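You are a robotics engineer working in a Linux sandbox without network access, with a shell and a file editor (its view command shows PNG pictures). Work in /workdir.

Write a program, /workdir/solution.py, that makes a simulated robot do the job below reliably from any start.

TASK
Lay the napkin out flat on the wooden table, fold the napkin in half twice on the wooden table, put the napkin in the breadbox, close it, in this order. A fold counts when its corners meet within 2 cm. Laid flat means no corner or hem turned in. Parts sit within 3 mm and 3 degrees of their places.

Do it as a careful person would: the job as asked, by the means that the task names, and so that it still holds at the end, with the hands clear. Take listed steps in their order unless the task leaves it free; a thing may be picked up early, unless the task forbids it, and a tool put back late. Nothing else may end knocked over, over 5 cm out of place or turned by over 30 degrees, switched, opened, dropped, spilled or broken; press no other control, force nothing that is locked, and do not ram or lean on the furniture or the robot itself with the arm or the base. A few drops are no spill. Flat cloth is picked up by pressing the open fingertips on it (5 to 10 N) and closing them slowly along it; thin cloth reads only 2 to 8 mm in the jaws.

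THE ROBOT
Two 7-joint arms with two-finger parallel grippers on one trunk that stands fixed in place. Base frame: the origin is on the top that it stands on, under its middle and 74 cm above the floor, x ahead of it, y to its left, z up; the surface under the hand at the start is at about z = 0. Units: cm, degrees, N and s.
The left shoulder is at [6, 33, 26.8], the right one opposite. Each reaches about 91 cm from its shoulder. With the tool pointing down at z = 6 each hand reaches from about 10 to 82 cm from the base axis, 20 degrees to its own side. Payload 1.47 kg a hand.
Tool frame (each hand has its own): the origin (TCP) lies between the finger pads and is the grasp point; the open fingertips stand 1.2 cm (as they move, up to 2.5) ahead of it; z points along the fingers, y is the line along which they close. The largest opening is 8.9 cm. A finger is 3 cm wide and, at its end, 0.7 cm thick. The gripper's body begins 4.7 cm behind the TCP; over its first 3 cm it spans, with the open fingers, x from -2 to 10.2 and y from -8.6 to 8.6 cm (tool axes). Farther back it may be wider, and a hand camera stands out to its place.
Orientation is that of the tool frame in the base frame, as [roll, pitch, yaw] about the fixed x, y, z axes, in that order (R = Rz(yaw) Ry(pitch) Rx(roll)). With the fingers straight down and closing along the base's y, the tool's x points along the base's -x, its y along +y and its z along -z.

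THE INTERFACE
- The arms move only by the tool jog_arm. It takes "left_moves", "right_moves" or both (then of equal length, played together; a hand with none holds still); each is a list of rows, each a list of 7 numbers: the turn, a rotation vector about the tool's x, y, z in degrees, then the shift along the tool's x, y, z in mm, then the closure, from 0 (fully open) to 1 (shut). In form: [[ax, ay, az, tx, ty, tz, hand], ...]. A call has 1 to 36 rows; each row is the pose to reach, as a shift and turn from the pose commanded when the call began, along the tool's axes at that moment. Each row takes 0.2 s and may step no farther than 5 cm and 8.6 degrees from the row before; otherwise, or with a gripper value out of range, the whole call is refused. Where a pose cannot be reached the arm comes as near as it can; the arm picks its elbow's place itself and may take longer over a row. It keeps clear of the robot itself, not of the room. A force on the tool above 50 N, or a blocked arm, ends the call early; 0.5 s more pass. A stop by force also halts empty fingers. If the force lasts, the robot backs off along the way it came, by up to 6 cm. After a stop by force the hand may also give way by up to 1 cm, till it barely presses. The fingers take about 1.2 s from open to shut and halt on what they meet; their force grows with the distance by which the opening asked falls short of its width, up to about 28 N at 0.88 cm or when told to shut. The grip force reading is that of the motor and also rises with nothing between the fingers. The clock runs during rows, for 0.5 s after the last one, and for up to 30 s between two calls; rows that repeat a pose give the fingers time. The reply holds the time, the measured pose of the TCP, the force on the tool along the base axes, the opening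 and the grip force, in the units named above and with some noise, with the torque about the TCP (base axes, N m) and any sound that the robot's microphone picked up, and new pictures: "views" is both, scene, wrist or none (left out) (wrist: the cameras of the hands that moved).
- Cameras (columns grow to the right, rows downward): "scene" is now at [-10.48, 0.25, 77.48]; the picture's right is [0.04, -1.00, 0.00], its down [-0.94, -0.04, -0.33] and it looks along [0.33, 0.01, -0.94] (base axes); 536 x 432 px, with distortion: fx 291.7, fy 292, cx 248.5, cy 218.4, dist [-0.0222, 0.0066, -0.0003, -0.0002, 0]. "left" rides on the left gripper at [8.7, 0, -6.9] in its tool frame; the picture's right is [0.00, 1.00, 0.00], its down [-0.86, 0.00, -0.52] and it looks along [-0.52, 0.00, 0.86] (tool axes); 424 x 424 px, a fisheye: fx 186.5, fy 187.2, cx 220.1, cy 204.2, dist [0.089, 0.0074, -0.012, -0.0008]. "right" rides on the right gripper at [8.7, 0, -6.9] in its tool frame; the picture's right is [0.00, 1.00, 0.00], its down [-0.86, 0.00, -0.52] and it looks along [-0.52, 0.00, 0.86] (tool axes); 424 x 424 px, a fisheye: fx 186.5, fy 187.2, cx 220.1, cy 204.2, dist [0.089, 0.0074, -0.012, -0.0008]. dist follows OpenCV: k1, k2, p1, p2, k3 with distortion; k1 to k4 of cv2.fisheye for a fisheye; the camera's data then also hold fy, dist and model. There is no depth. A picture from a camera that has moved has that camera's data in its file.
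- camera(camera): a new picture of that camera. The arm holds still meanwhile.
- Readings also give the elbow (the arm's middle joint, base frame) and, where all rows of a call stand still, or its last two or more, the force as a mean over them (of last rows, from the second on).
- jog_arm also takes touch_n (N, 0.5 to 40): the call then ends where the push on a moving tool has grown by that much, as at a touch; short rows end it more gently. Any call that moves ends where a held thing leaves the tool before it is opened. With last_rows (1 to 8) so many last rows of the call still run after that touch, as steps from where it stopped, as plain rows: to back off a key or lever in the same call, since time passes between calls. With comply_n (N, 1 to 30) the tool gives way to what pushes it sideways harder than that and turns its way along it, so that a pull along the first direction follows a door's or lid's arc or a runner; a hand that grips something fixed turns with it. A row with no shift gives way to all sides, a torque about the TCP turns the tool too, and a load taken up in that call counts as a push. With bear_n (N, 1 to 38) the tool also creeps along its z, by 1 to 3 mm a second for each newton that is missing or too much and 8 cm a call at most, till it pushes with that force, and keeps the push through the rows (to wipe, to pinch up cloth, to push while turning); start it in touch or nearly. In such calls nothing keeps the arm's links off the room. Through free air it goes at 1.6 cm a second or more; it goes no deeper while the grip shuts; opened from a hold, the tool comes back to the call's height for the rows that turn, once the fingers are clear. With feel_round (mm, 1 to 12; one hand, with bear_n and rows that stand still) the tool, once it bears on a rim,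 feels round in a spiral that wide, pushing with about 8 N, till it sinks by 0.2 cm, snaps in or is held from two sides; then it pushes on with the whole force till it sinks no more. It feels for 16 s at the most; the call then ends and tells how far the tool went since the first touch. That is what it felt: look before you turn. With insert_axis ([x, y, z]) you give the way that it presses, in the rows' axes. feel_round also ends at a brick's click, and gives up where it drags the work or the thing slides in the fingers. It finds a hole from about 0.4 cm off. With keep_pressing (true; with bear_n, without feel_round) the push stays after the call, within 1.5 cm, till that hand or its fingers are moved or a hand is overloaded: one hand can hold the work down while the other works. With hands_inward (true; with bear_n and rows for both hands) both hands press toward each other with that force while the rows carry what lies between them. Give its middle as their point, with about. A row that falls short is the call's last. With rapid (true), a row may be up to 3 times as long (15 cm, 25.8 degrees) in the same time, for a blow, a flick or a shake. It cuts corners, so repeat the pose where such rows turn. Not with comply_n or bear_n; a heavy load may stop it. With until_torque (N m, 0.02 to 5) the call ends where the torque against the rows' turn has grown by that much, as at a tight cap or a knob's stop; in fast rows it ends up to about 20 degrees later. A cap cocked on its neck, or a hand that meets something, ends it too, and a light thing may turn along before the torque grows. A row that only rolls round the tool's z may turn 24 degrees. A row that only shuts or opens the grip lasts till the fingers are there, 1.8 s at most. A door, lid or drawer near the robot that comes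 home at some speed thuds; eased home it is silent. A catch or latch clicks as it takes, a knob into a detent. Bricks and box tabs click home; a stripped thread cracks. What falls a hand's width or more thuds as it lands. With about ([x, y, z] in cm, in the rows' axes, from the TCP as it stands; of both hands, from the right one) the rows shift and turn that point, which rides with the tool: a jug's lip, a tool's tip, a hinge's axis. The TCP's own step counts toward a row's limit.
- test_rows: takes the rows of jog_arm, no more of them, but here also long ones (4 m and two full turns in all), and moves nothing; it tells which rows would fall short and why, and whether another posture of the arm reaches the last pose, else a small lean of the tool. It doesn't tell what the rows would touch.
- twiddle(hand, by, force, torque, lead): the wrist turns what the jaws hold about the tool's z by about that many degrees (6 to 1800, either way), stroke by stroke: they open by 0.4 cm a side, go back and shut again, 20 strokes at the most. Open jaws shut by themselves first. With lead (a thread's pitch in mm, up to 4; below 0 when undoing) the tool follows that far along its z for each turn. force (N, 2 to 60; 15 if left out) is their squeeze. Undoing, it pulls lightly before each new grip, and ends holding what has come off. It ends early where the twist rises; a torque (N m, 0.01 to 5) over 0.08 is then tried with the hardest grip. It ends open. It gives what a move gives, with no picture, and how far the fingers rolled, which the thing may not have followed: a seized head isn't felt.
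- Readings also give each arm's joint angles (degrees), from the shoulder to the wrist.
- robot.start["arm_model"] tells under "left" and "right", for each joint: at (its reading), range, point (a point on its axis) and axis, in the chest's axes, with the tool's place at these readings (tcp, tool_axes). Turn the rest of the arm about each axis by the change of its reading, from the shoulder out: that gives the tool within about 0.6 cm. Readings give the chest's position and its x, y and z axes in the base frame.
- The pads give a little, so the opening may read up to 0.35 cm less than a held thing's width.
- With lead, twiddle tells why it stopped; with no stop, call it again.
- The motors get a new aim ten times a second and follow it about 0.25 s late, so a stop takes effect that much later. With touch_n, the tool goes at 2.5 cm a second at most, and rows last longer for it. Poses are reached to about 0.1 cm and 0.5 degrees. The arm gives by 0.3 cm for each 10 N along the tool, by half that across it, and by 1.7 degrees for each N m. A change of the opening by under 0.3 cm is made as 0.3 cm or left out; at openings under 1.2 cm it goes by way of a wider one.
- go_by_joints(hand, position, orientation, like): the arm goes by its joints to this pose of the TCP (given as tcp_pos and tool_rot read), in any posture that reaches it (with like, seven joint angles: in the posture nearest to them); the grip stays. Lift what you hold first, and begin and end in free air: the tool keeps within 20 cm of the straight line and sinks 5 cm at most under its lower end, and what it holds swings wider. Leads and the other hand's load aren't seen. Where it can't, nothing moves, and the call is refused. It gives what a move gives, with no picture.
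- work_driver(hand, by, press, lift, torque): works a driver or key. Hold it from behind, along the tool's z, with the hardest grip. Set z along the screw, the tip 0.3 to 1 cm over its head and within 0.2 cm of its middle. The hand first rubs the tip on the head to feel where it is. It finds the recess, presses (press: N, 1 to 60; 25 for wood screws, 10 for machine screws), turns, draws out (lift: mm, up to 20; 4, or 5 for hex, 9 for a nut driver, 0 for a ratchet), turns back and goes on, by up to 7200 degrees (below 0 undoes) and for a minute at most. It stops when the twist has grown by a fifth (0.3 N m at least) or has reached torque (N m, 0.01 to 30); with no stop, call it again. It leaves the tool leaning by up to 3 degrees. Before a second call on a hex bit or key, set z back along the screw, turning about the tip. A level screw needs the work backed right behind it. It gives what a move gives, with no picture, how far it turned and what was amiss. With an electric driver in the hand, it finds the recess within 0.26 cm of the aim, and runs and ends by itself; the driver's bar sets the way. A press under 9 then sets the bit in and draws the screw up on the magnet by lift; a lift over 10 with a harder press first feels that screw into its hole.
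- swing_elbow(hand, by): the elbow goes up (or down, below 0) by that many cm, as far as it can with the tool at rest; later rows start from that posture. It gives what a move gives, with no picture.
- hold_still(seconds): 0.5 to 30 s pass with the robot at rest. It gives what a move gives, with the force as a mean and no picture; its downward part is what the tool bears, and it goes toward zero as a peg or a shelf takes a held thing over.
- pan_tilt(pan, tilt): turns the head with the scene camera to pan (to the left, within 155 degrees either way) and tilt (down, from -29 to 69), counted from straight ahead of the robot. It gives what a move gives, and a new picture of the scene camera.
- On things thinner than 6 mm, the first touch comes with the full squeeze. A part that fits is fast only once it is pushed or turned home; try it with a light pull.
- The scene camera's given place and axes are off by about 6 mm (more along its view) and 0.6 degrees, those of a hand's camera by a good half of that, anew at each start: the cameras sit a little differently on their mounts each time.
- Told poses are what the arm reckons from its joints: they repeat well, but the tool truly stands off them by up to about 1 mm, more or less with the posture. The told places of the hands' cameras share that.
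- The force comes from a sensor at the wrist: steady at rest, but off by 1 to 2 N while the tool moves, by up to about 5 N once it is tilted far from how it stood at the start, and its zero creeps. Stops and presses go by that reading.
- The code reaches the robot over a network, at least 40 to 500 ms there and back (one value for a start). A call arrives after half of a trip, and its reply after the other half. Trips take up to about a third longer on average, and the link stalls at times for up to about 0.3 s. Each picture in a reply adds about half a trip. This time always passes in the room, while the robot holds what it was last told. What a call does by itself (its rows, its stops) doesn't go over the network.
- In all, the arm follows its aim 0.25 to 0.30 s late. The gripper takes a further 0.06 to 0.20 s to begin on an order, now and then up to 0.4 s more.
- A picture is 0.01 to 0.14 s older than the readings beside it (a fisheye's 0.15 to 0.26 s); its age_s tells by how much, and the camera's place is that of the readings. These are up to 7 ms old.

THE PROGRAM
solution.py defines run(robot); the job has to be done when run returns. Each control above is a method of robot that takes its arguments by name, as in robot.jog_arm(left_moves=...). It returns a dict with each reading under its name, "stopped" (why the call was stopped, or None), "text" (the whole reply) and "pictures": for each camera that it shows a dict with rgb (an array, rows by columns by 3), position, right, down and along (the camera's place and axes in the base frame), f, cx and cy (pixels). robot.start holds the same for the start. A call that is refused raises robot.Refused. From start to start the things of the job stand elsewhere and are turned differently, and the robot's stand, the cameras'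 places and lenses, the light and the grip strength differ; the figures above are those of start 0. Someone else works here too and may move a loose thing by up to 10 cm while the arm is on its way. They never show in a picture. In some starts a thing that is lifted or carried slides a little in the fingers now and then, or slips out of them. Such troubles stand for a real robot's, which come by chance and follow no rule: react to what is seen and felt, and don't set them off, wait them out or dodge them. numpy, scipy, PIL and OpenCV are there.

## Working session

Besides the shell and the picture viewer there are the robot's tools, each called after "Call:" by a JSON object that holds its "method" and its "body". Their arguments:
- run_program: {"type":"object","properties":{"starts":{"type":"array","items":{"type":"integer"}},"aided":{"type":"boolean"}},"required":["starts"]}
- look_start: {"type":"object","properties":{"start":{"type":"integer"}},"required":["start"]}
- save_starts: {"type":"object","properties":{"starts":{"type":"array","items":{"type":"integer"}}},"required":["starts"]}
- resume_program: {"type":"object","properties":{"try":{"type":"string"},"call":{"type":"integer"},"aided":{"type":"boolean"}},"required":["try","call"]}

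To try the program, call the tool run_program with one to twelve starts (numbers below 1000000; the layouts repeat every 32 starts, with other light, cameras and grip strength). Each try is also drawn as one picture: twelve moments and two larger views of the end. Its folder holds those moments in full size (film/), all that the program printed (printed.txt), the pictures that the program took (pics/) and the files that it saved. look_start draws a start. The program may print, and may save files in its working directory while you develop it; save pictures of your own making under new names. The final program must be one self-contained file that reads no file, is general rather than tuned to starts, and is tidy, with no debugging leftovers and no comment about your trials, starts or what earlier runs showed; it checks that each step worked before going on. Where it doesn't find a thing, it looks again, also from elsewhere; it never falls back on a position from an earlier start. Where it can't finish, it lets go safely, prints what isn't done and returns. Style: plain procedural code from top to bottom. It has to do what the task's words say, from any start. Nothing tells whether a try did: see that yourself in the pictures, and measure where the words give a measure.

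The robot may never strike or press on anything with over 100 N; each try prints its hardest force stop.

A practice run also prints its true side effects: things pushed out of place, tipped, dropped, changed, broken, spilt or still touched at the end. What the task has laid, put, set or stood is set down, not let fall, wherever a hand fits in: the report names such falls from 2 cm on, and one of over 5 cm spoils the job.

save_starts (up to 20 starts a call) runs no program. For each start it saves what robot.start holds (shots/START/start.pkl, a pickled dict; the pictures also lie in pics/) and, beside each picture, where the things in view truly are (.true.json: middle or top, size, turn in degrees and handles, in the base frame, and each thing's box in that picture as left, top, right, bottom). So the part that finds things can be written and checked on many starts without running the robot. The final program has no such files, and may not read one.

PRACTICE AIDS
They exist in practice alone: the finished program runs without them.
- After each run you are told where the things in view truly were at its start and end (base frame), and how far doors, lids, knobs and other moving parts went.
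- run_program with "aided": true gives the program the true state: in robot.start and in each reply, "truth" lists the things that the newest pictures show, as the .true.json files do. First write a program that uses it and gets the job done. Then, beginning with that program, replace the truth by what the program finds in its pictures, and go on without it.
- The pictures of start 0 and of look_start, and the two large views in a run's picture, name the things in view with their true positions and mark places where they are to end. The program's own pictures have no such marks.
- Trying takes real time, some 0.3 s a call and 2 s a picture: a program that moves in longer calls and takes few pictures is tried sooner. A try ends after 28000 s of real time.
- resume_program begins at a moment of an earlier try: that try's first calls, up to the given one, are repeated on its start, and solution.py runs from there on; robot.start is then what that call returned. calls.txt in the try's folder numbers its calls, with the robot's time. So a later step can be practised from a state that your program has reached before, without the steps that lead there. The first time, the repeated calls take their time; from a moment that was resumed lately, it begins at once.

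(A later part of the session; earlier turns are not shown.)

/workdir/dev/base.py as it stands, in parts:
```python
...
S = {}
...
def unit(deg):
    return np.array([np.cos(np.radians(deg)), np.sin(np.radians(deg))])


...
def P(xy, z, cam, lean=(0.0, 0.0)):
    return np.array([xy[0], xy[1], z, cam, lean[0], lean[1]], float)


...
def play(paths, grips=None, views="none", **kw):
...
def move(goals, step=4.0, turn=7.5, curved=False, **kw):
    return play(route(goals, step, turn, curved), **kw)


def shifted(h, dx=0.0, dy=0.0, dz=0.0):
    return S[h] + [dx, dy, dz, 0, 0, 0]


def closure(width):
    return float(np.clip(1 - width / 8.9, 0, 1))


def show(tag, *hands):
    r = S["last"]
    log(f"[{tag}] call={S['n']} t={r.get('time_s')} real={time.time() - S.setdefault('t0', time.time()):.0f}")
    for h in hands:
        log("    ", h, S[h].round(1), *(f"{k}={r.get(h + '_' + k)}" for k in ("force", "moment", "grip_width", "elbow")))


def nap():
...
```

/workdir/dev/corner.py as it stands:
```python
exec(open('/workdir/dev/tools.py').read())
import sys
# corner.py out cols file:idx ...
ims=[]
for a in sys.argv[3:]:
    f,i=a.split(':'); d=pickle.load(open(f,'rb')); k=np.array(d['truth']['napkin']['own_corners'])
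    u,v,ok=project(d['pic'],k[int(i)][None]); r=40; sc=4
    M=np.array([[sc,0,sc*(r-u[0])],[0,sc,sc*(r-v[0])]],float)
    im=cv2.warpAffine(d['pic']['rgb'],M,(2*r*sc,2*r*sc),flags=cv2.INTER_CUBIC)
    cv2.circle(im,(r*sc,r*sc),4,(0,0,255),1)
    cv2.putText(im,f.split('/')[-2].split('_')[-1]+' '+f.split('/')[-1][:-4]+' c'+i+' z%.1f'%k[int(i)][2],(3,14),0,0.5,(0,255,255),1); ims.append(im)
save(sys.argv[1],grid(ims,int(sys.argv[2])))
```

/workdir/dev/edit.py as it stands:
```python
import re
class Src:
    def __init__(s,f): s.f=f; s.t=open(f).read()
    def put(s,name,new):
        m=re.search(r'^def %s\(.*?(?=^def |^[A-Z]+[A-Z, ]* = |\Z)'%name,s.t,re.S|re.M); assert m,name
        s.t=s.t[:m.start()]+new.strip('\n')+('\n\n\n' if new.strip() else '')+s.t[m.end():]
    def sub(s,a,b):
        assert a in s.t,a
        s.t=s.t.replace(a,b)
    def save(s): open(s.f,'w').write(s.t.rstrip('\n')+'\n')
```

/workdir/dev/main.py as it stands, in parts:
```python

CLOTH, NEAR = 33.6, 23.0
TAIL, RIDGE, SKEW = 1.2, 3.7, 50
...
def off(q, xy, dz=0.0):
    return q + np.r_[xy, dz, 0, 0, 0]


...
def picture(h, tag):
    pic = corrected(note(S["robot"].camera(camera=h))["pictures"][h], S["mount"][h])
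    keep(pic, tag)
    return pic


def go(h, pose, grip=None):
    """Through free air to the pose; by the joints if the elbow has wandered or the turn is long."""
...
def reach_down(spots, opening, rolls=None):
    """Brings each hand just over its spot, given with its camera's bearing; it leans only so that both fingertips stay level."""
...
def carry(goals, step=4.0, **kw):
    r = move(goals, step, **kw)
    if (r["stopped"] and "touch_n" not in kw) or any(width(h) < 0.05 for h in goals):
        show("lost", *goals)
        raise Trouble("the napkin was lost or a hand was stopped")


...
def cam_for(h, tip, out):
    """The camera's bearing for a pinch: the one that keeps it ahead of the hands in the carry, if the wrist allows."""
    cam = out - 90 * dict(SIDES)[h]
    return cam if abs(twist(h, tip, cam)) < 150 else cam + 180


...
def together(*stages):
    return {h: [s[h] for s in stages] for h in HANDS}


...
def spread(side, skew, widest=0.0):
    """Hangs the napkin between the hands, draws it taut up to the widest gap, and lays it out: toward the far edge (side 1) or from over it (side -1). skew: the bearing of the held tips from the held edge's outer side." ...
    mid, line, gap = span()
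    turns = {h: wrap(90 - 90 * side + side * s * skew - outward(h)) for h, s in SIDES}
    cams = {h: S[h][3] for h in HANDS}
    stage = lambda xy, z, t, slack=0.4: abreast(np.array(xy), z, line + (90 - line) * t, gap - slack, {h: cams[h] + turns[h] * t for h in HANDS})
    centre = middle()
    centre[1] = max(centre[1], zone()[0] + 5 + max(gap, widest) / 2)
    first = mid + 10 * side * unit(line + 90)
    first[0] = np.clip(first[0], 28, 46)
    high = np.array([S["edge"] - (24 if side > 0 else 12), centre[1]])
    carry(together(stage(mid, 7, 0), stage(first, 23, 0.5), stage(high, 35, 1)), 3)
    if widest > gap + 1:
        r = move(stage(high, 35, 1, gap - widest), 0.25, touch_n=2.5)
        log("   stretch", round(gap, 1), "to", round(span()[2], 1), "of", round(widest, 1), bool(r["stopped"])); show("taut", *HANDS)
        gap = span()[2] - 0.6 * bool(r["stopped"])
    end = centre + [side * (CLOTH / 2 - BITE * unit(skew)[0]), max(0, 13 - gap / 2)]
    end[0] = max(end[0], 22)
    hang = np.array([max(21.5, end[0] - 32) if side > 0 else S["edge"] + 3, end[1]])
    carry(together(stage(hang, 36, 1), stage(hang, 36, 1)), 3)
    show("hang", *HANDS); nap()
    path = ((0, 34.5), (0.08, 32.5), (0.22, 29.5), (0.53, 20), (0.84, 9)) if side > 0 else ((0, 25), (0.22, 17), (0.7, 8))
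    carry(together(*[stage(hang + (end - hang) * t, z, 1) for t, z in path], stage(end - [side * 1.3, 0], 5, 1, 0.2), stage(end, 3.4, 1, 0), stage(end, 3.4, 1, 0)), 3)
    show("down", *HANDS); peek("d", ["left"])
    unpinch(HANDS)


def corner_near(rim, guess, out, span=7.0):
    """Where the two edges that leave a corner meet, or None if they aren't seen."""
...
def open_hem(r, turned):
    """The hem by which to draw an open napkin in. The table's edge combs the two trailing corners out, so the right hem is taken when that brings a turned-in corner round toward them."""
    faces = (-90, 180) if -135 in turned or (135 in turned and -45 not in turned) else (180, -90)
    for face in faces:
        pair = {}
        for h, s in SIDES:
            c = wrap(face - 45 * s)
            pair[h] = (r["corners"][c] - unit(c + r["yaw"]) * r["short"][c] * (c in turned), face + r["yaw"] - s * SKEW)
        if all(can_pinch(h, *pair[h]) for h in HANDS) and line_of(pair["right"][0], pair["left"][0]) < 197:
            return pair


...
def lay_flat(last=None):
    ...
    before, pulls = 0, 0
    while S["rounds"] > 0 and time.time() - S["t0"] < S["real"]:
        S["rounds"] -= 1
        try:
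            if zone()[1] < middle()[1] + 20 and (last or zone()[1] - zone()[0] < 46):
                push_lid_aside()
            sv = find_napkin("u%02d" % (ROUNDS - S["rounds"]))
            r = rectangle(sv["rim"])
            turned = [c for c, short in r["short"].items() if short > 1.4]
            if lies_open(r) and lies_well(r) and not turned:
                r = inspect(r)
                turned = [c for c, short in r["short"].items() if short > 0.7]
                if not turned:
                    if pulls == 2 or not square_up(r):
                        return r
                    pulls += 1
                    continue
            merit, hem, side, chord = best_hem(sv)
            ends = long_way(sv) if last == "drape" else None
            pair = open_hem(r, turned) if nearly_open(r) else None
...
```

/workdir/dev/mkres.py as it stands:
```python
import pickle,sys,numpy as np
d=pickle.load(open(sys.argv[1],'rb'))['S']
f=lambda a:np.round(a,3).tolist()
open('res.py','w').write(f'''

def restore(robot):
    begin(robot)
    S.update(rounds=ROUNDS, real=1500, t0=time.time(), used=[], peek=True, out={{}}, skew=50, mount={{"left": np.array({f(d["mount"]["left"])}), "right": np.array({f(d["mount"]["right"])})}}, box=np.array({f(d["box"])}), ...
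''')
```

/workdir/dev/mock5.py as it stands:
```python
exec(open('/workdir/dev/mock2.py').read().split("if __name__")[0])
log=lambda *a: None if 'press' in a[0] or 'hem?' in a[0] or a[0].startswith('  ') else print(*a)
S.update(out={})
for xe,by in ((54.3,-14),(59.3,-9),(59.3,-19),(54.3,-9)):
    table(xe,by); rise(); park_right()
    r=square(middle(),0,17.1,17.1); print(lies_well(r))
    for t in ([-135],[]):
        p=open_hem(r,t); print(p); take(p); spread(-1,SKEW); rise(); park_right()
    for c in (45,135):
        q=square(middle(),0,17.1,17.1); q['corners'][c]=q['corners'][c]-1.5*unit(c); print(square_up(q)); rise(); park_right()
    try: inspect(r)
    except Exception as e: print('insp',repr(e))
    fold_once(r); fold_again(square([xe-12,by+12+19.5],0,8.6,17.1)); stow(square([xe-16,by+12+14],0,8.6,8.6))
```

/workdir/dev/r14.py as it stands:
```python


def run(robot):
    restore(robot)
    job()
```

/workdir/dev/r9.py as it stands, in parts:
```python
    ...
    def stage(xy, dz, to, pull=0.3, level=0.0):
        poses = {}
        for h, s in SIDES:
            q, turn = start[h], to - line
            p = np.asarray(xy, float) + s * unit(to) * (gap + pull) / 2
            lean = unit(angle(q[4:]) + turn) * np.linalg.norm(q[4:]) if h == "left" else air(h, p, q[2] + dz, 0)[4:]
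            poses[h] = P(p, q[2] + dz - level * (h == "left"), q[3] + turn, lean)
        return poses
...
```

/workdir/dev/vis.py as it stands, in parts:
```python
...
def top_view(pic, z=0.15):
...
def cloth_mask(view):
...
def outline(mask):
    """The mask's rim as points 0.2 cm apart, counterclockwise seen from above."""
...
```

```bash
cd /workdir/runs/046_start8; grep -vE "hem\?|press|^     (left|right)|tail" log.txt | cut -c1-200
```

```text
[u01] call=2 t=317.5 real=4
     napkin [[23.4, 39.0, 0.6], [57.3, 39.7, 0.1], [58.2, 6.0, 0.3], [26.5, 8.0, 0.1]] 0.98 0.7 apart [31.2 31.8 33.7 33.9 44.2 48. ]
   rect {45: [57.1, 40.3], 135: [23.4, 39.9], -135: [23.8, 5.7], -45: [57.6, 6.2]} yaw 1 sides [33.7 34.2 33.8 34.1] short [0.3 0.4 2.1 0.2] area 1145 dent 1.3
-> open [-135] {'left': (array([25.18866577,  7.17552313]), -139.11675772817418), 'right': (array([57.58556741,  6.18955666]), -39.11675772817418)}
[pinch] call=9 t=333.2 real=53
     napkin [[23.2, 38.4, 0.6], [57.0, 39.4, 0.1], [55.4, 8.5, 0.0], [29.0, 9.8, 0.0]] 0.92 1.5 apart [26.4 29.2 30.9 33.8 40.7 43.9]
   TROUBLE: a pinch came up empty
[unpinched] call=11 t=337.8 real=82
   SHORT right 0.6331666447310674 [54.2  9.1 14.  50.7 -0.2 -0.1] [54.   9.2 13.4 51.2  0.5 -0. ] ["right joints allow a turn about the tool's z of: [190.0, -190.0]"]
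[u02] call=17 t=348.6 real=115
     napkin [[23.0, 38.4, 0.6], [56.9, 39.3, 0.1], [57.3, 7.2, 0.4], [26.3, 7.5, 0.1]] 0.96 1.4 apart [31.  31.1 32.1 33.9 44.1 46.4]
   rect {45: [56.8, 39.8], 135: [23.0, 39.3], -135: [23.6, 5.3], -45: [56.5, 6.5]} yaw 1 sides [33.7 34.  32.9 33.2] short [0.4 0.4 1.9 0.7] area 1120 dent 1.3
-> open [-135] {'left': (array([24.95183658,  6.63987824]), -139.26111315048996), 'right': (array([56.51176462,  6.52400882]), -39.26111315048996)}
[pinch] call=25 t=367.1 real=170
     napkin [[22.4, 37.6, 0.6], [56.3, 39.0, 0.1], [54.8, 9.8, 0.0], [28.7, 9.3, 0.0]] 0.9 1.6 apart [26.1 29.  29.2 33.9 40.5 42.7]
   SHORT right 0.7170291943827792 [ 47.6  12.5  35.  -40.4  -4.1  -4.4] [ 47.3  12.6  34.4 -40.3  -3.8  -4.3] ["left joints allow a turn about the tool's z of: [40.0, -320.0]", "right joints allow a t
[hang] call=28 t=375.1 real=220
     napkin [[64.8, 44.5, 8.6], [68.2, 13.3, 4.4], [64.0, 12.7, 33.1], [63.0, 36.7, 31.4]] 0.2 35.1 apart [24.1 24.2 29.  31.7 36.1 40.2]
[down] call=29 t=380.1 real=253
     napkin [[55.8, 45.7, 0.5], [60.2, 11.6, 0.1], [28.5, 11.3, 0.6], [27.9, 36.1, 0.3]] 0.92 2.6 apart [24.8 29.5 31.7 34.4 40.5 43.9]
[unpinched] call=32 t=384.9 real=280
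[u03] call=37 t=394.2 real=300
     napkin [[56.0, 45.7, 0.6], [59.6, 11.8, 0.1], [26.3, 9.6, 0.1], [25.1, 39.5, 0.1]] 0.98 1.0 apart [29.9 31.5 33.4 34.1 44.2 46.7]
   rect {45: [56.6, 46.2], 135: [22.5, 43.4], -135: [25.8, 9.4], -45: [59.6, 12.1]} yaw 5 sides [34.3 34.1 33.9 34.2] short [0.4 2.1 1.4 0.5] area 1153 dent 1.6
-> open [135, -135] {'left': (array([26.71194246, 10.51274076]), -135.369762153645), 'right': (array([59.6286493 , 12.11065055]), -35.36976215364501)}
[pinch] call=46 t=413.3 real=355
     napkin [[56.0, 45.3, 0.6], [57.2, 13.6, 0.0], [28.4, 12.4, 1.0], [25.3, 39.1, 0.1]] 0.92 1.4 apart [26.9 28.8 31.3 31.7 40.8 42.9]
   SHORT right 0.7372240379717389 [ 47.6  11.8  35.  -39.9  -3.4  -3.7] [ 47.4  11.8  34.3 -40.   -3.2  -3.3] ["left joints allow a turn about the tool's z of: [40.0, -320.0]", "right joints allow a t
[hang] call=49 t=420.1 real=395
     napkin [[67.7, 10.7, 4.2], [63.0, 12.3, 32.0], [62.8, 39.4, 31.0], [63.8, 41.7, 9.1]] 0.2 34.9 apart [22.  27.1 28.2 31.6 37.3 39.6]
[down] call=50 t=425.3 real=425
     napkin [[59.8, 11.2, 0.4], [26.8, 10.7, 0.1], [28.6, 40.1, 0.0], [56.8, 45.0, 0.1]] 0.93 2.3 apart [28.6 29.5 33.  33.9 42.5 45.6]
[unpinched] call=53 t=430.2 real=448
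[u04] call=58 t=439.1 real=468
     napkin [[58.5, 9.5, 0.4], [24.2, 7.3, 0.1], [25.0, 40.2, 0.1], [56.1, 43.4, 0.1]] 0.95 1.7 apart [31.3 32.9 34.  34.4 45.4 48.2]
   rect {45: [56.6, 43.7], 135: [25.4, 41.8], -135: [24.7, 7.7], -45: [58.4, 9.4]} yaw 3 sides [31.2 34.1 33.8 34.4] short [0.7 0.2 0.4 0.4] area 1114 dent 0.6
-> open [] {'left': (array([25.44548991, 41.79243918]), 132.58199925724415), 'right': (array([24.65856991,  7.69193807]), 232.58199925724415)}
[pinch] call=65 t=455.6 real=518
     napkin [[58.3, 9.4, 0.4], [26.3, 10.2, 0.1], [27.3, 37.1, 0.4], [56.1, 43.3, 0.1]] 0.91 2.4 apart [26.9 29.5 32.  34.  41.6 44.5]
   SHORT right 0.6534844667475289 [ 47.6  11.3  35.  -39.9  -2.7  -2.9] [ 47.7  11.   34.4 -40.1  -2.6  -2.8] ["left joints allow a turn about the tool's z of: [210.0, -140.0]", "right joints allow a 
[hang] call=68 t=462.1 real=555
     napkin [[62.8, 10.1, 5.4], [63.3, 11.5, 32.1], [61.0, 36.6, 33.8], [62.3, 42.2, 9.3]] 0.18 35.8 apart [25.2 25.3 26.7 32.3 38.3 38.9]
[down] call=69 t=467.1 real=585
     napkin [[60.0, 10.8, 0.4], [27.1, 10.0, 0.1], [26.5, 36.6, 1.2], [55.9, 44.7, 0.1]] 0.91 3.3 apart [26.6 30.5 32.9 34.1 42.3 45.1]
[unpinched] call=72 t=472.0 real=610
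[u05] call=76 t=477.9 real=627
     napkin [[58.7, 9.2, 0.4], [24.3, 7.0, 0.1], [25.3, 38.4, 0.8], [55.7, 43.2, 0.1]] 0.94 1.6 apart [30.8 31.4 34.1 34.5 44.4 47.9]
   rect {45: [56.2, 43.4], 135: [22.5, 42.0], -135: [24.9, 7.1], -45: [58.6, 9.1]} yaw 3 sides [33.7 34.9 33.8 34.3] short [0.7 3.5 0.3 0.3] area 1096 dent 4.0
-> open [135] {'left': (array([24.89190023,  7.13879474]), -136.87353762052078), 'right': (array([58.58767061,  9.14251186]), -36.87353762052078)}
[pinch] call=82 t=493.0 real=668
     napkin [[56.1, 11.4, 0.0], [26.8, 9.1, 0.1], [25.0, 38.8, 1.1], [55.7, 43.1, 0.1]] 0.91 1.5 apart [29.4 29.8 31.  31.7 41.5 44.6]
   STOPPED: stopped in row 19 (right hand): the held thing left the tool; the commanded pose is now the measured one ('left', array([  48.,   38.,   35., -140.,    0.,   -1.]), [5.11, 37.49, 56.19], [
[lost] call=84 t=498.3 real=704
   TROUBLE: the napkin was lost or a hand was stopped
[u06] call=93 t=519.9 real=804
     napkin [[53.5, 8.5, 0.7], [20.4, 8.2, 0.1], [45.3, 22.2, 0.1], [58.7, 31.7, 0.1]] 0.58 3.4 apart [16.  16.4 23.8 28.6 33.1 44.9]
   rect {45: [57.8, 32.6], 135: [20.2, 32.8], -135: [20.6, 7.8], -45: [58.4, 7.6]} yaw 0 sides [37.6 25.  37.8 25. ] short [ 0.3 13.1  1.   4.3] area 683 dent 9.2
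-> spread 1.01 -1 {'right': (array([53.9065374 ,  8.89072485]), -33.50963072983288), 'left': (array([21.00596765,  9.45642904]), -133.35832362168878)}
[pinch] call=99 t=534.6 real=839
     napkin [[51.1, 10.1, 0.0], [22.2, 10.4, 0.6], [45.3, 22.2, 0.1], [58.7, 31.7, 0.1]] 0.54 3.2 apart [13.4 16.4 22.9 25.9 28.9 42.3]
   SHORT right 0.6068816848458731 [ 47.6  11.7  35.  -40.   -3.4  -3.7] [ 47.5  11.6  34.4 -40.   -2.9  -3.7] ["left joints allow a turn about the tool's z of: [80.0, -310.0]", "right joints allow a t
[hang] call=102 t=541.9 real=881
     napkin [[61.8, 12.7, 32.2], [61.6, 37.4, 30.0], [60.7, 43.4, 7.3], [63.8, 12.6, 2.6]] 0.19 35.2 apart [23.5 24.8 29.7 31.3 37.  39.5]
[down] call=103 t=547.0 real=904
     napkin [[26.0, 11.4, 0.1], [28.1, 37.0, 0.1], [56.6, 43.4, 1.0], [59.4, 9.7, 0.1]] 0.94 2.7 apart [25.7 29.2 33.4 33.8 41.5 44.3]
[unpinched] call=106 t=551.9 real=921
[u07] call=112 t=562.0 real=934
     napkin [[25.3, 9.7, 0.1], [28.0, 37.0, 0.1], [56.6, 43.4, 1.0], [59.4, 9.7, 0.1]] 0.95 2.0 apart [27.4 29.3 33.8 34.1 41.6 46. ]
   rect {45: [56.9, 43.6], 135: [23.1, 39.5], -135: [25.4, 8.5], -45: [59.4, 9.8]} yaw 4 sides [34.  31.1 34.  33.9] short [0.3 2.5 1.4 0.8] area 1111 dent 2.5
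-> open [135, -135] {'left': (array([26.35901909,  9.58644525]), -136.03284712196512), 'right': (array([59.4188805,  9.7847703]), -36.03284712196513)}
[pinch] call=121 t=582.1 real=981
     napkin [[28.0, 11.2, 0.1], [28.0, 37.0, 0.1], [56.7, 43.3, 0.9], [57.1, 11.7, 0.0]] 0.9 1.9 apart [25.8 29.1 29.4 31.6 38.6 43.1]
   SHORT right 0.6927659929929382 [ 47.6  11.7  35.  -40.4  -3.4  -3.7] [ 47.5  11.6  34.3 -40.   -3.   -3.5] ["left joints allow a turn about the tool's z of: [40.0, -320.0]", "right joints allow a t
[hang] call=124 t=589.1 real=1021
     napkin [[61.9, 38.9, 32.9], [65.3, 41.1, 5.2], [64.9, 8.8, 3.6], [63.2, 12.1, 32.0]] 0.15 34.7 apart [26.8 28.  28.6 32.3 39.5 42.1]
[down] call=125 t=594.1 real=1050
     napkin [[27.3, 39.0, 0.6], [55.5, 43.1, 0.9], [59.5, 10.6, 0.8], [26.9, 10.6, 0.1]] 0.93 1.9 apart [28.4 28.5 32.6 32.7 42.9 43.3]
[unpinched] call=128 t=599.0 real=1072
[u08] call=133 t=607.9 real=1089
     napkin [[23.5, 41.2, 0.1], [55.4, 41.9, 0.9], [58.4, 9.2, 0.8], [24.3, 6.9, 0.3]] 0.98 1.1 apart [31.9 32.8 34.2 34.3 46.8 47.4]
   rect {45: [56.2, 43.8], 135: [23.0, 41.6], -135: [24.3, 7.4], -45: [58.4, 9.4]} yaw 3 sides [33.3 34.2 34.2 34.5] short [1.1 0.6 0.3 0.5] area 1156 dent 0.8
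   close {135: [22.9, 40.9], 45: [56.0, 43.4], -45: [58.5, 9.2], -135: [24.4, 6.9]} short [0.37 1.1  0.53 0.28] diag [48.24 47.67]
     napkin [[23.5, 41.2, 0.1], [55.4, 41.9, 0.9], [58.4, 9.2, 0.8], [24.3, 6.9, 0.3]] 0.98 1.1 apart [31.9 32.8 34.2 34.3 46.8 47.4]
-> open [45] {'left': (array([22.9382836 , 40.88865562]), 133.26802637309618), 'right': (array([24.38553851,  6.89464195]), 233.26802637309618)}
[pinch] call=149 t=642.8 real=1168
     napkin [[25.9, 38.8, 0.0], [55.4, 41.7, 0.9], [58.2, 9.0, 0.8], [26.4, 9.8, 0.0]] 0.93 1.8 apart [29.  29.7 31.8 32.8 43.1 44. ]
[hang] call=152 t=649.1 real=1215
     napkin [[63.1, 39.5, 33.2], [69.3, 38.5, 4.8], [64.7, 7.4, 4.5], [63.2, 11.5, 32.3]] 0.15 34.7 apart [28.  28.1 29.1 31.4 39.  43.1]
[down] call=153 t=654.1 real=1249
     napkin [[28.3, 39.8, 0.6], [58.8, 40.2, 0.9], [59.4, 7.5, 0.8], [27.2, 10.1, 0.1]] 0.95 2.2 apart [29.7 30.5 32.3 32.7 43.6 44.8]
[unpinched] call=156 t=659.0 real=1275
[u09] call=160 t=665.1 real=1288
     napkin [[25.5, 40.6, 0.1], [57.8, 39.2, 0.9], [58.5, 6.4, 0.8], [24.4, 6.7, 0.3]] 0.98 0.9 apart [32.3 32.8 33.9 34.1 46.6 47.5]
   rect {45: [58.9, 40.7], 135: [25.5, 41.3], -135: [24.3, 7.1], -45: [58.7, 6.5]} yaw -1 sides [33.4 34.2 34.4 34.2] short [1.1 0.6 0.5 0.6] area 1159 dent 0.8
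   close {135: [25.4, 40.7], 45: [58.7, 40.3], -45: [58.7, 6.3], -135: [24.3, 6.7]} short [0.32 1.09 0.6  0.32] diag [48.08 47.88]
     napkin [[25.5, 40.6, 0.1], [57.8, 39.2, 0.9], [58.5, 6.4, 0.8], [24.4, 6.7, 0.3]] 0.98 0.9 apart [32.3 32.8 33.9 34.1 46.6 47.5]
-> open [45] {'left': (array([25.37194307, 40.67955986]), 129.13948323966798), 'right': (array([24.32043529,  6.6871748 ]), 229.13948323966798)}
[pinch] call=176 t=698.7 real=1360
     napkin [[27.9, 38.1, 0.0], [57.7, 39.0, 0.9], [58.0, 6.1, 0.8], [26.7, 9.4, 0.0]] 0.93 1.7 apart [28.7 29.8 31.5 32.9 42.9 43.9]
[hang] call=179 t=705.0 real=1402
     napkin [[62.3, 38.9, 32.8], [64.2, 40.2, 5.1], [66.4, 7.9, 4.4], [63.4, 11.9, 32.3]] 0.16 34.9 apart [27.  27.8 28.3 32.4 39.3 42.2]
[down] call=180 t=710.1 real=1437
     napkin [[27.9, 38.9, 0.1], [58.6, 40.0, 0.9], [59.4, 7.2, 0.8], [27.5, 10.5, 0.1]] 0.94 2.2 apart [28.4 30.7 32.1 32.8 42.9 44.7]
[unpinched] call=183 t=714.9 real=1470
[u10] call=187 t=721.0 real=1485
     napkin [[24.7, 41.9, 0.1], [57.8, 40.5, 0.9], [58.8, 7.7, 0.8], [24.7, 7.1, 0.3]] 0.99 0.9 apart [32.8 33.1 34.1 34.8 47.  48.3]
   rect {45: [58.9, 42.0], 135: [24.6, 42.0], -135: [24.6, 7.8], -45: [59.2, 7.8]} yaw 0 sides [34.2 34.2 34.6 34.2] short [1.2 0.  0.3 0.7] area 1167 dent 0.7
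   close {135: [24.6, 41.6], 45: [58.6, 41.6], -45: [59.0, 7.6], -135: [24.8, 7.4]} short [0.03 1.13 0.61 0.05] diag [48.09 48.35]
     napkin [[24.7, 41.9, 0.1], [57.8, 40.5, 0.9], [58.8, 7.7, 0.8], [24.7, 7.1, 0.3]] 0.99 0.9 apart [32.8 33.1 34.1 34.8 47.  48.3]
-> open [45] {'left': (array([24.6       , 41.57338102]), 130.0), 'right': (array([24.8       ,  7.38973666]), 230.0)}
[pinch] call=206 t=758.9 real=1570
     napkin [[27.7, 40.3, 0.1], [57.8, 40.5, 0.9], [58.7, 7.8, 0.8], [27.0, 9.8, 0.0]] 0.95 1.4 apart [30.1 30.5 31.8 32.7 43.5 44.9]
   TROUBLE: a pinch came up empty
[unpinched] call=208 t=763.5 real=1592
   TROUBLE: the napkin would not lie flat
[last] call=215 t=773.7 real=1622
     napkin [[25.2, 41.1, 0.1], [57.2, 40.0, 0.9], [58.4, 7.2, 0.8], [24.1, 6.9, 0.3]] 0.97 1.0 apart [32.  32.8 34.2 34.3 46.8 47.5]
```

```bash
cd /workdir/runs/046_start8; grep -E "^\[pinch|^     (left|right)|tail|press|TROUBLE" log.txt | grep -A4 -B2 "^\[pinch" | cut -c1-150 | head -80; cd /workdir; R=runs/046_start8; python dev/corner.py /tmp/b.png 4 $(ls $R/k*_c45.pkl | tail -1):1 $(ls $R/k*_c-45.pkl | tail -1):2 $(ls $R/k*_c135.pkl | tail -1):0 $(ls $R/k*_c-135.pkl | tail -1):3 $R/k037_u03.pkl:2 $R/k058_u04.pkl:2 $R/k112_u07.pkl:1 $R/k112_u07.pkl:0
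```

```text
     press left -0.92 z 2.59 right 0.27 z 2.60
     press left 0.38 z 2.61 right -0.29 z 2.60
[pinch] call=9 t=333.2 real=53
     left [ 28.9  10.    2.6 -49.2   0.6   1.1] force=[-2.2, -0.8, 8.6] moment=[-0.07, 0.06, 0.0] grip_width=0.2 elbow=[9.31, 29.49, 56.19]
     right [54.2  9.1  2.6 50.7 -0.1 -0.2] force=[0.9, -0.8, 8.3] moment=[-0.14, 0.02, -0.01] grip_width=0.0 elbow=[27.4, -19.7, 42.61]
   TROUBLE: a pinch came up empty
     left [ 27.1   8.8   2.4 -49.1   0.3   0.5] force=[-0.4, 1.5, 5.3] moment=[-0.04, 0.0, 0.0] grip_width=4.92 elbow=[9.0, 29.3, 56.2]
--
     press left 0.36 z 2.59 right -0.46 z 2.59
     press left -0.15 z 2.59 right 0.15 z 2.59
[pinch] call=25 t=367.1 real=170
     left [ 28.6   9.4   2.6 -49.1   0.5   0.8] force=[-2.2, -0.5, 8.2] moment=[-0.14, -0.03, -0.01] grip_width=0.2 elbow=[9.4, 29.29, 56.08]
     right [53.2  9.5  2.6 50.3 -0.3 -0.2] force=[1.3, -1.3, 8.5] moment=[-0.14, 0.07, -0.01] grip_width=0.2 elbow=[27.01, -19.59, 43.11]
     tail p left corner 3 [ 0.2 26.2] width 0.2
     tail p right corner 2 [ 1.7 24.5] width 0.2
--
     press left -0.31 z 2.57 right 0.83 z 2.63
     press left -0.18 z 2.56 right -0.25 z 2.62
[pinch] call=46 t=413.3 real=355
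     left [ 30.2  13.6   2.6 -45.5   0.3   0.7] force=[-3.4, -0.9, 11.7] moment=[0.01, 0.06, 0.0] grip_width=0.16 elbow=[8.71, 30.5, 56.28]
     right [56.1 14.8  2.7 54.7 -1.  -2.2] force=[1.9, -0.4, 6.9] moment=[-0.1, 0.06, 0.01] grip_width=0.24 elbow=[26.51, -14.7, 38.31]
     tail p left corner 2 [ 2.4 26. ] width 0.16
     tail p right corner 1 [ 1.7 27.9] width 0.24
--
     press left -1.02 z 2.52 right -0.76 z 2.58
     press left 0.24 z 2.52 right 0.30 z 2.58
[pinch] call=65 t=455.6 real=518
     left [28.8 38.5  2.6 42.4 -0.1  1.5] force=[-0.6, 0.8, 3.6] moment=[-0.06, -0.1, -0.02] grip_width=0.28 elbow=[1.88, 33.6, 56.3]
     right [ 27.5  11.6   2.6 -37.3   0.5   0.6] force=[-0.9, -1.1, 8.4] moment=[-0.06, 0.1, -0.01] grip_width=0.2 elbow=[12.08, -17.4, 51.39]
     tail p left corner 2 [ 2.  27.7] width 0.28
     tail p right corner 1 [ 1.8 25.6] width 0.2
--
     right [ 26.6   9.5   2.4 -40.1  -0.1  -0. ] force=[1.2, 1.7, 2.6] moment=[-0.06, 0.11, -0.03] grip_width=4.88 elbow=[11.29, -18.61, 52.31]
     press left -0.15 z 2.56 right -0.05 z 2.57
[pinch] call=82 t=493.0 real=668
     left [ 28.4  10.2   2.6 -47.1  -0.2   0.2] force=[-3.0, -0.5, 9.8] moment=[-0.09, 0.0, -0.01] grip_width=0.2 elbow=[9.0, 29.6, 56.21]
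     right [55.2 12.1  2.6 52.9 -0.6 -0.1] force=[2.1, -0.5, 7.3] moment=[-0.08, 0.06, -0.02] grip_width=0.16 elbow=[23.69, -13.21, 40.2]
     tail p left corner 1 [ 2.  27.7] width 0.2
     tail p right corner 0 [ 1.1 28.6] width 0.16
--
   TROUBLE: the napkin was lost or a hand was stopped
     press right 0.32 z 2.59 left -0.24 z 2.59
[pinch] call=99 t=534.6 real=839
     right [50.4 11.5  2.6 56.5 -0.6 -0.1] force=[2.2, -0.6, 8.1] moment=[-0.1, 0.05, 0.0] grip_width=0.2 elbow=[19.38, -12.21, 43.3]
     left [ 24.3  12.7   2.6 -43.8  -0.1   0.2] force=[-2.0, -0.9, 7.1] moment=[-0.07, -0.02, -0.01] grip_width=0.2 elbow=[7.69, 34.1, 56.48]
     tail p left corner 1 [ 3.2 23. ] width 0.2
     tail p right corner 0 [ 1.6 11.8] width 0.2
--
     press left -0.55 z 2.55 right -0.02 z 2.60
     press left -0.01 z 2.55 right -0.08 z 2.60
[pinch] call=121 t=582.1 real=981
     left [ 29.9  12.7   2.6 -46.4   0.1   0.4] force=[-1.8, -0.9, 6.4] moment=[-0.08, -0.05, 0.0] grip_width=0.2 elbow=[8.91, 30.31, 56.3]
     right [55.9 12.7  2.6 53.6 -0.6 -0. ] force=[0.6, -1.7, 8.5] moment=[-0.12, 0.07, -0.01] grip_width=0.24 elbow=[26.89, -15.9, 39.42]
     tail p left corner 0 [ 2.4 24.4] width 0.2
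     tail p right corner 3 [ 1.5 28. ] width 0.24
--
     press left -0.62 z 2.71 right 0.29 z 2.59
     press left 0.18 z 2.70 right -0.14 z 2.59
[pinch] call=149 t=642.8 real=1168
     left [26.2 37.5  2.7 43.3  6.   5.4] force=[-3.0, 1.3, 11.5] moment=[0.11, -0.05, 0.03] grip_width=0.16 elbow=[2.81, 26.0, 55.6]
     right [ 27.2  10.8   2.6 -36.8  -0.1   0.2] force=[-0.8, -0.8, 7.4] moment=[-0.13, 0.08, -0.01] grip_width=0.24 elbow=[12.92, -18.49, 51.92]
     tail p left corner 0 [ 1.6 27.4] width 0.16
     tail p right corner 3 [ 1.3 28. ] width 0.24
--
     press left 0.21 z 2.61 right -0.50 z 2.59
     press left -0.26 z 2.61 right 0.40 z 2.59
[pinch] call=176 t=698.7 real=1360
     left [28.5 37.   2.6 38.9  1.8  1.2] force=[-2.8, 1.1, 12.7] moment=[0.08, -0.08, 0.0] grip_width=0.2 elbow=[2.79, 27.7, 55.9]
     right [ 27.4  10.4   2.6 -40.6   0.4   0.2] force=[-1.0, -0.8, 7.6] moment=[-0.1, 0.07, -0.01] grip_width=0.24 elbow=[12.69, -18.61, 52.01]
     tail p left corner 0 [ 1.2 27.6] width 0.2
     tail p right corner 3 [ 1.2 27.7] width 0.24
--
     press left -0.59 z 2.63 right 0.70 z 2.59
     press left 0.18 z 2.63 right -0.73 z 2.59
[pinch] call=206 t=758.9 real=1570
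     left [27.8 38.   2.7 40.1  2.8  2.1] force=[-1.6, 1.6, 7.6] moment=[0.06, -0.05, 0.02] grip_width=0.0 elbow=[2.9, 27.3, 55.9]
     right [ 27.8  11.1   2.6 -39.9  -0.1  -0.2] force=[-1.4, -1.1, 9.6] moment=[-0.17, 0.08, -0.01] grip_width=0.2 elbow=[12.5, -17.99, 51.72]
   TROUBLE: a pinch came up empty
     right [ 26.3   9.2   2.5 -40.1  -0.3  -0.1] force=[0.2, 0.6, 0.9] moment=[-0.06, 0.04, -0.01] grip_width=4.88 elbow=[11.81, -19.21, 52.5]
```

View /tmp/b.png

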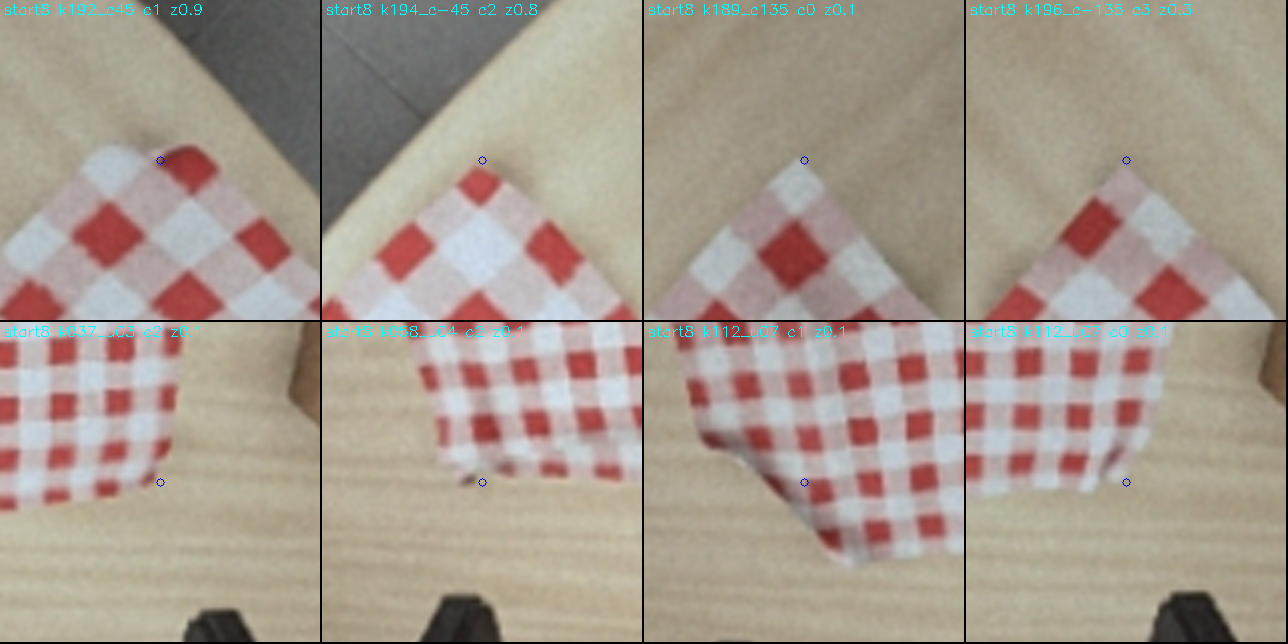

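```bash
cd /workdir/dev; cat > /tmp/ed2.py <<'EOF'
from edit import Src
s=Src('main.py')
s.put('inspect','''
def corner_close(corner, out):
    """A corner as seen from straight above and near, and how far its tip falls short of it."""
    go("left", P(corner - 8 * unit(out), 12, out), 0)
    rim = outline(cloth_mask(top_view(picture("left", f"c{out:.0f}"), 0.1)))
    for _ in range(2):
        better = corner_near(rim, corner, out, 8)
        if better is None:
            return corner, 9.0
        corner = better
    return corner, ((corner - rim[np.linalg.norm(rim - corner, axis=1) < 7]) @ unit(out)).min(initial=9.0)


def stroke(corner, out):
    """Pins a corner with one finger and strokes its curled tip flat with the other."""
    h, spot = "left", corner - 4.2 * unit(out)
    reach_down({h: (spot, cam_for(h, spot, out))}, 1.2, {h: -1.5 * unit(out)})
    widths = [1.2] * 5 + [2, 3, 4, 5, 6, 6]
    play({h: [off(S[h], unit(out) * (w - 1.2) / 2) for w in widths]}, grips={h: [closure(w) for w in widths]}, bear_n=3)
    show("stroked", h)
    move({h: shifted(h, dz=7)}, 3.5)


def inspect(r):
    """The rectangle again, with each corner looked at closely, and stroked if it is curled."""
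    corners, short = {}, {}
    for c in (135, 45, -45, -135):
        corners[c], short[c] = corner_close(r["corners"][c], c + r["yaw"])
        if TURNED < short[c] < 1.7:
            log("   curled", c, round(short[c], 2)); nap()
            stroke(corners[c], c + r["yaw"])
            corners[c], short[c] = corner_close(corners[c], c + r["yaw"])
    log("   close", {k: v.round(1).tolist() for k, v in corners.items()}, "short", np.round(list(short.values()), 2), "diag", np.round([np.linalg.norm(corners[c] - corners[c - 180]) for c in (45, 135)], 2)); nap()
    return {**r, "corners": corners, "short": short}
''')
s.sub('''CLOTH, NEAR = 33.6, 23.0''','''CLOTH, NEAR, TURNED = 33.6, 23.0, 0.72''')
s.sub("if short > 0.7]","if short > TURNED]")
s.sub("if short > 1.4]","if short > 1.6]")
s.sub('''* r["short"][c] * (c in turned)''','''* np.clip(r["short"][c] - 0.6, 0, 6)''')
s.sub('''    path = ((0, 34.5), (0.08, 32.5), (0.22, 29.5), (0.53, 20), (0.84, 9)) if side > 0 else ((0, 25), (0.22, 17), (0.7, 8))
    carry(together(*[stage(hang + (end - hang) * t, z, 1) for t, z in path], stage(end - [side * 1.3, 0], 5, 1, 0.2), stage(end, 3.4, 1, 0), stage(end, 3.4, 1, 0)), 3)
''','''    path = ((0, 34.5), (0.08, 32.5), (0.22, 29.5), (0.53, 20), (0.84, 9)) if side > 0 else ((0, 25), (0.22, 17), (0.7, 8))
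    brush = [stage(end - [side * back, 0], z, 1, slack) for back, z, slack in ((0.8, 6, 0), (0.8, 5.6, 0), (2.1, 4.6, 1.6), (3.2, 3.5, 3), (3.2, 3.2, 3), (0, 3.1, 0), (0, 3.1, 0))]
    carry(together(*[stage(hang + (end - hang) * t, z, 1) for t, z in path], *brush), 3)
''')
s.save()
EOF
PYTHONPATH=. python /tmp/ed2.py; python mkres.py ../runs/042_start0/k002_Aend.pkl; cat res.py; sh build.sh res.py r14.py; python mock5.py 2>&1 | grep -v "twist\|^  " | head
```

```text
def restore(robot):
    begin(robot)
    S.update(rounds=ROUNDS, real=1500, t0=time.time(), used=[], peek=True, out={}, skew=50, mount={"left": np.array([-0.209, 0.39, -0.02]), "right": np.array([-0.009, 0.359, -0.04])}, box=np.array([38.2, -13.6, 0.0]), lid=np.array([39.272, 66.91, -0.034]), edge=54.36)
======= 54.3 -14 [36.5 33. ]
True
{'left': (array([19.4, 15.9]), -140), 'right': (array([53.6, 15.9]), -40)}
{'left': (array([19.4, 50.1]), 130), 'right': (array([19.4, 15.9]), 230)}
True
True
======= 59.3 -9 [41.5 25. ]
True
{'left': (array([24.4,  7.9]), -140), 'right': (array([58.6,  7.9]), -40)}
{'left': (array([24.4, 42.1]), 130), 'right': (array([24.4,  7.9]), 230)}
```

Call:
{"method": "resume_program", "body": {"try": "035_start0", "call": 185, "aided": true}}

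```text
start 0: the program ran to its end; ended at 777 s after 197 calls; force stops 12, the hardest at 68 N; side effects: none; picture: runs/047_start0/film.png
truly, at the start (base frame, cm): napkin middle [7.6, 58.5, 1.8], its own corners [[5.6, 62.8, 0.1], [13.8, 66.0, 1.2], [14.9, 55.0, 0.4], [-1.5, 51.3, 0.1]], 27% lying open; wooden table top [15.3, 16.0, 0.0], turned -90.0 degrees; breadbox inside top [38.3, -14.0, 0.6], turned 90.0 degrees; breadbox lid middle [39.3, 58.0, 2.1], turned 90.0 degrees; breadbox middle [38.3, -14.0, 2.5], turned 90.0 degrees
truly, at the end (base frame, cm): napkin middle [42.1, -14.6, 3.2], its own corners [[48.5, -15.6, 0.7], [47.5, -13.6, 0.7], [49.4, -12.4, 0.7], [46.3, -18.7, 0.8]], 16% lying open; wooden table top [15.3, 16.0, 0.0], turned -90.0 degrees; breadbox inside top [38.3, -14.1, 0.6], turned 90.0 degrees; breadbox lid middle [37.9, 60.7, 2.1], turned 90.0 degrees; breadbox middle [38.3, -14.1, 2.5], turned 90.0 degrees
```

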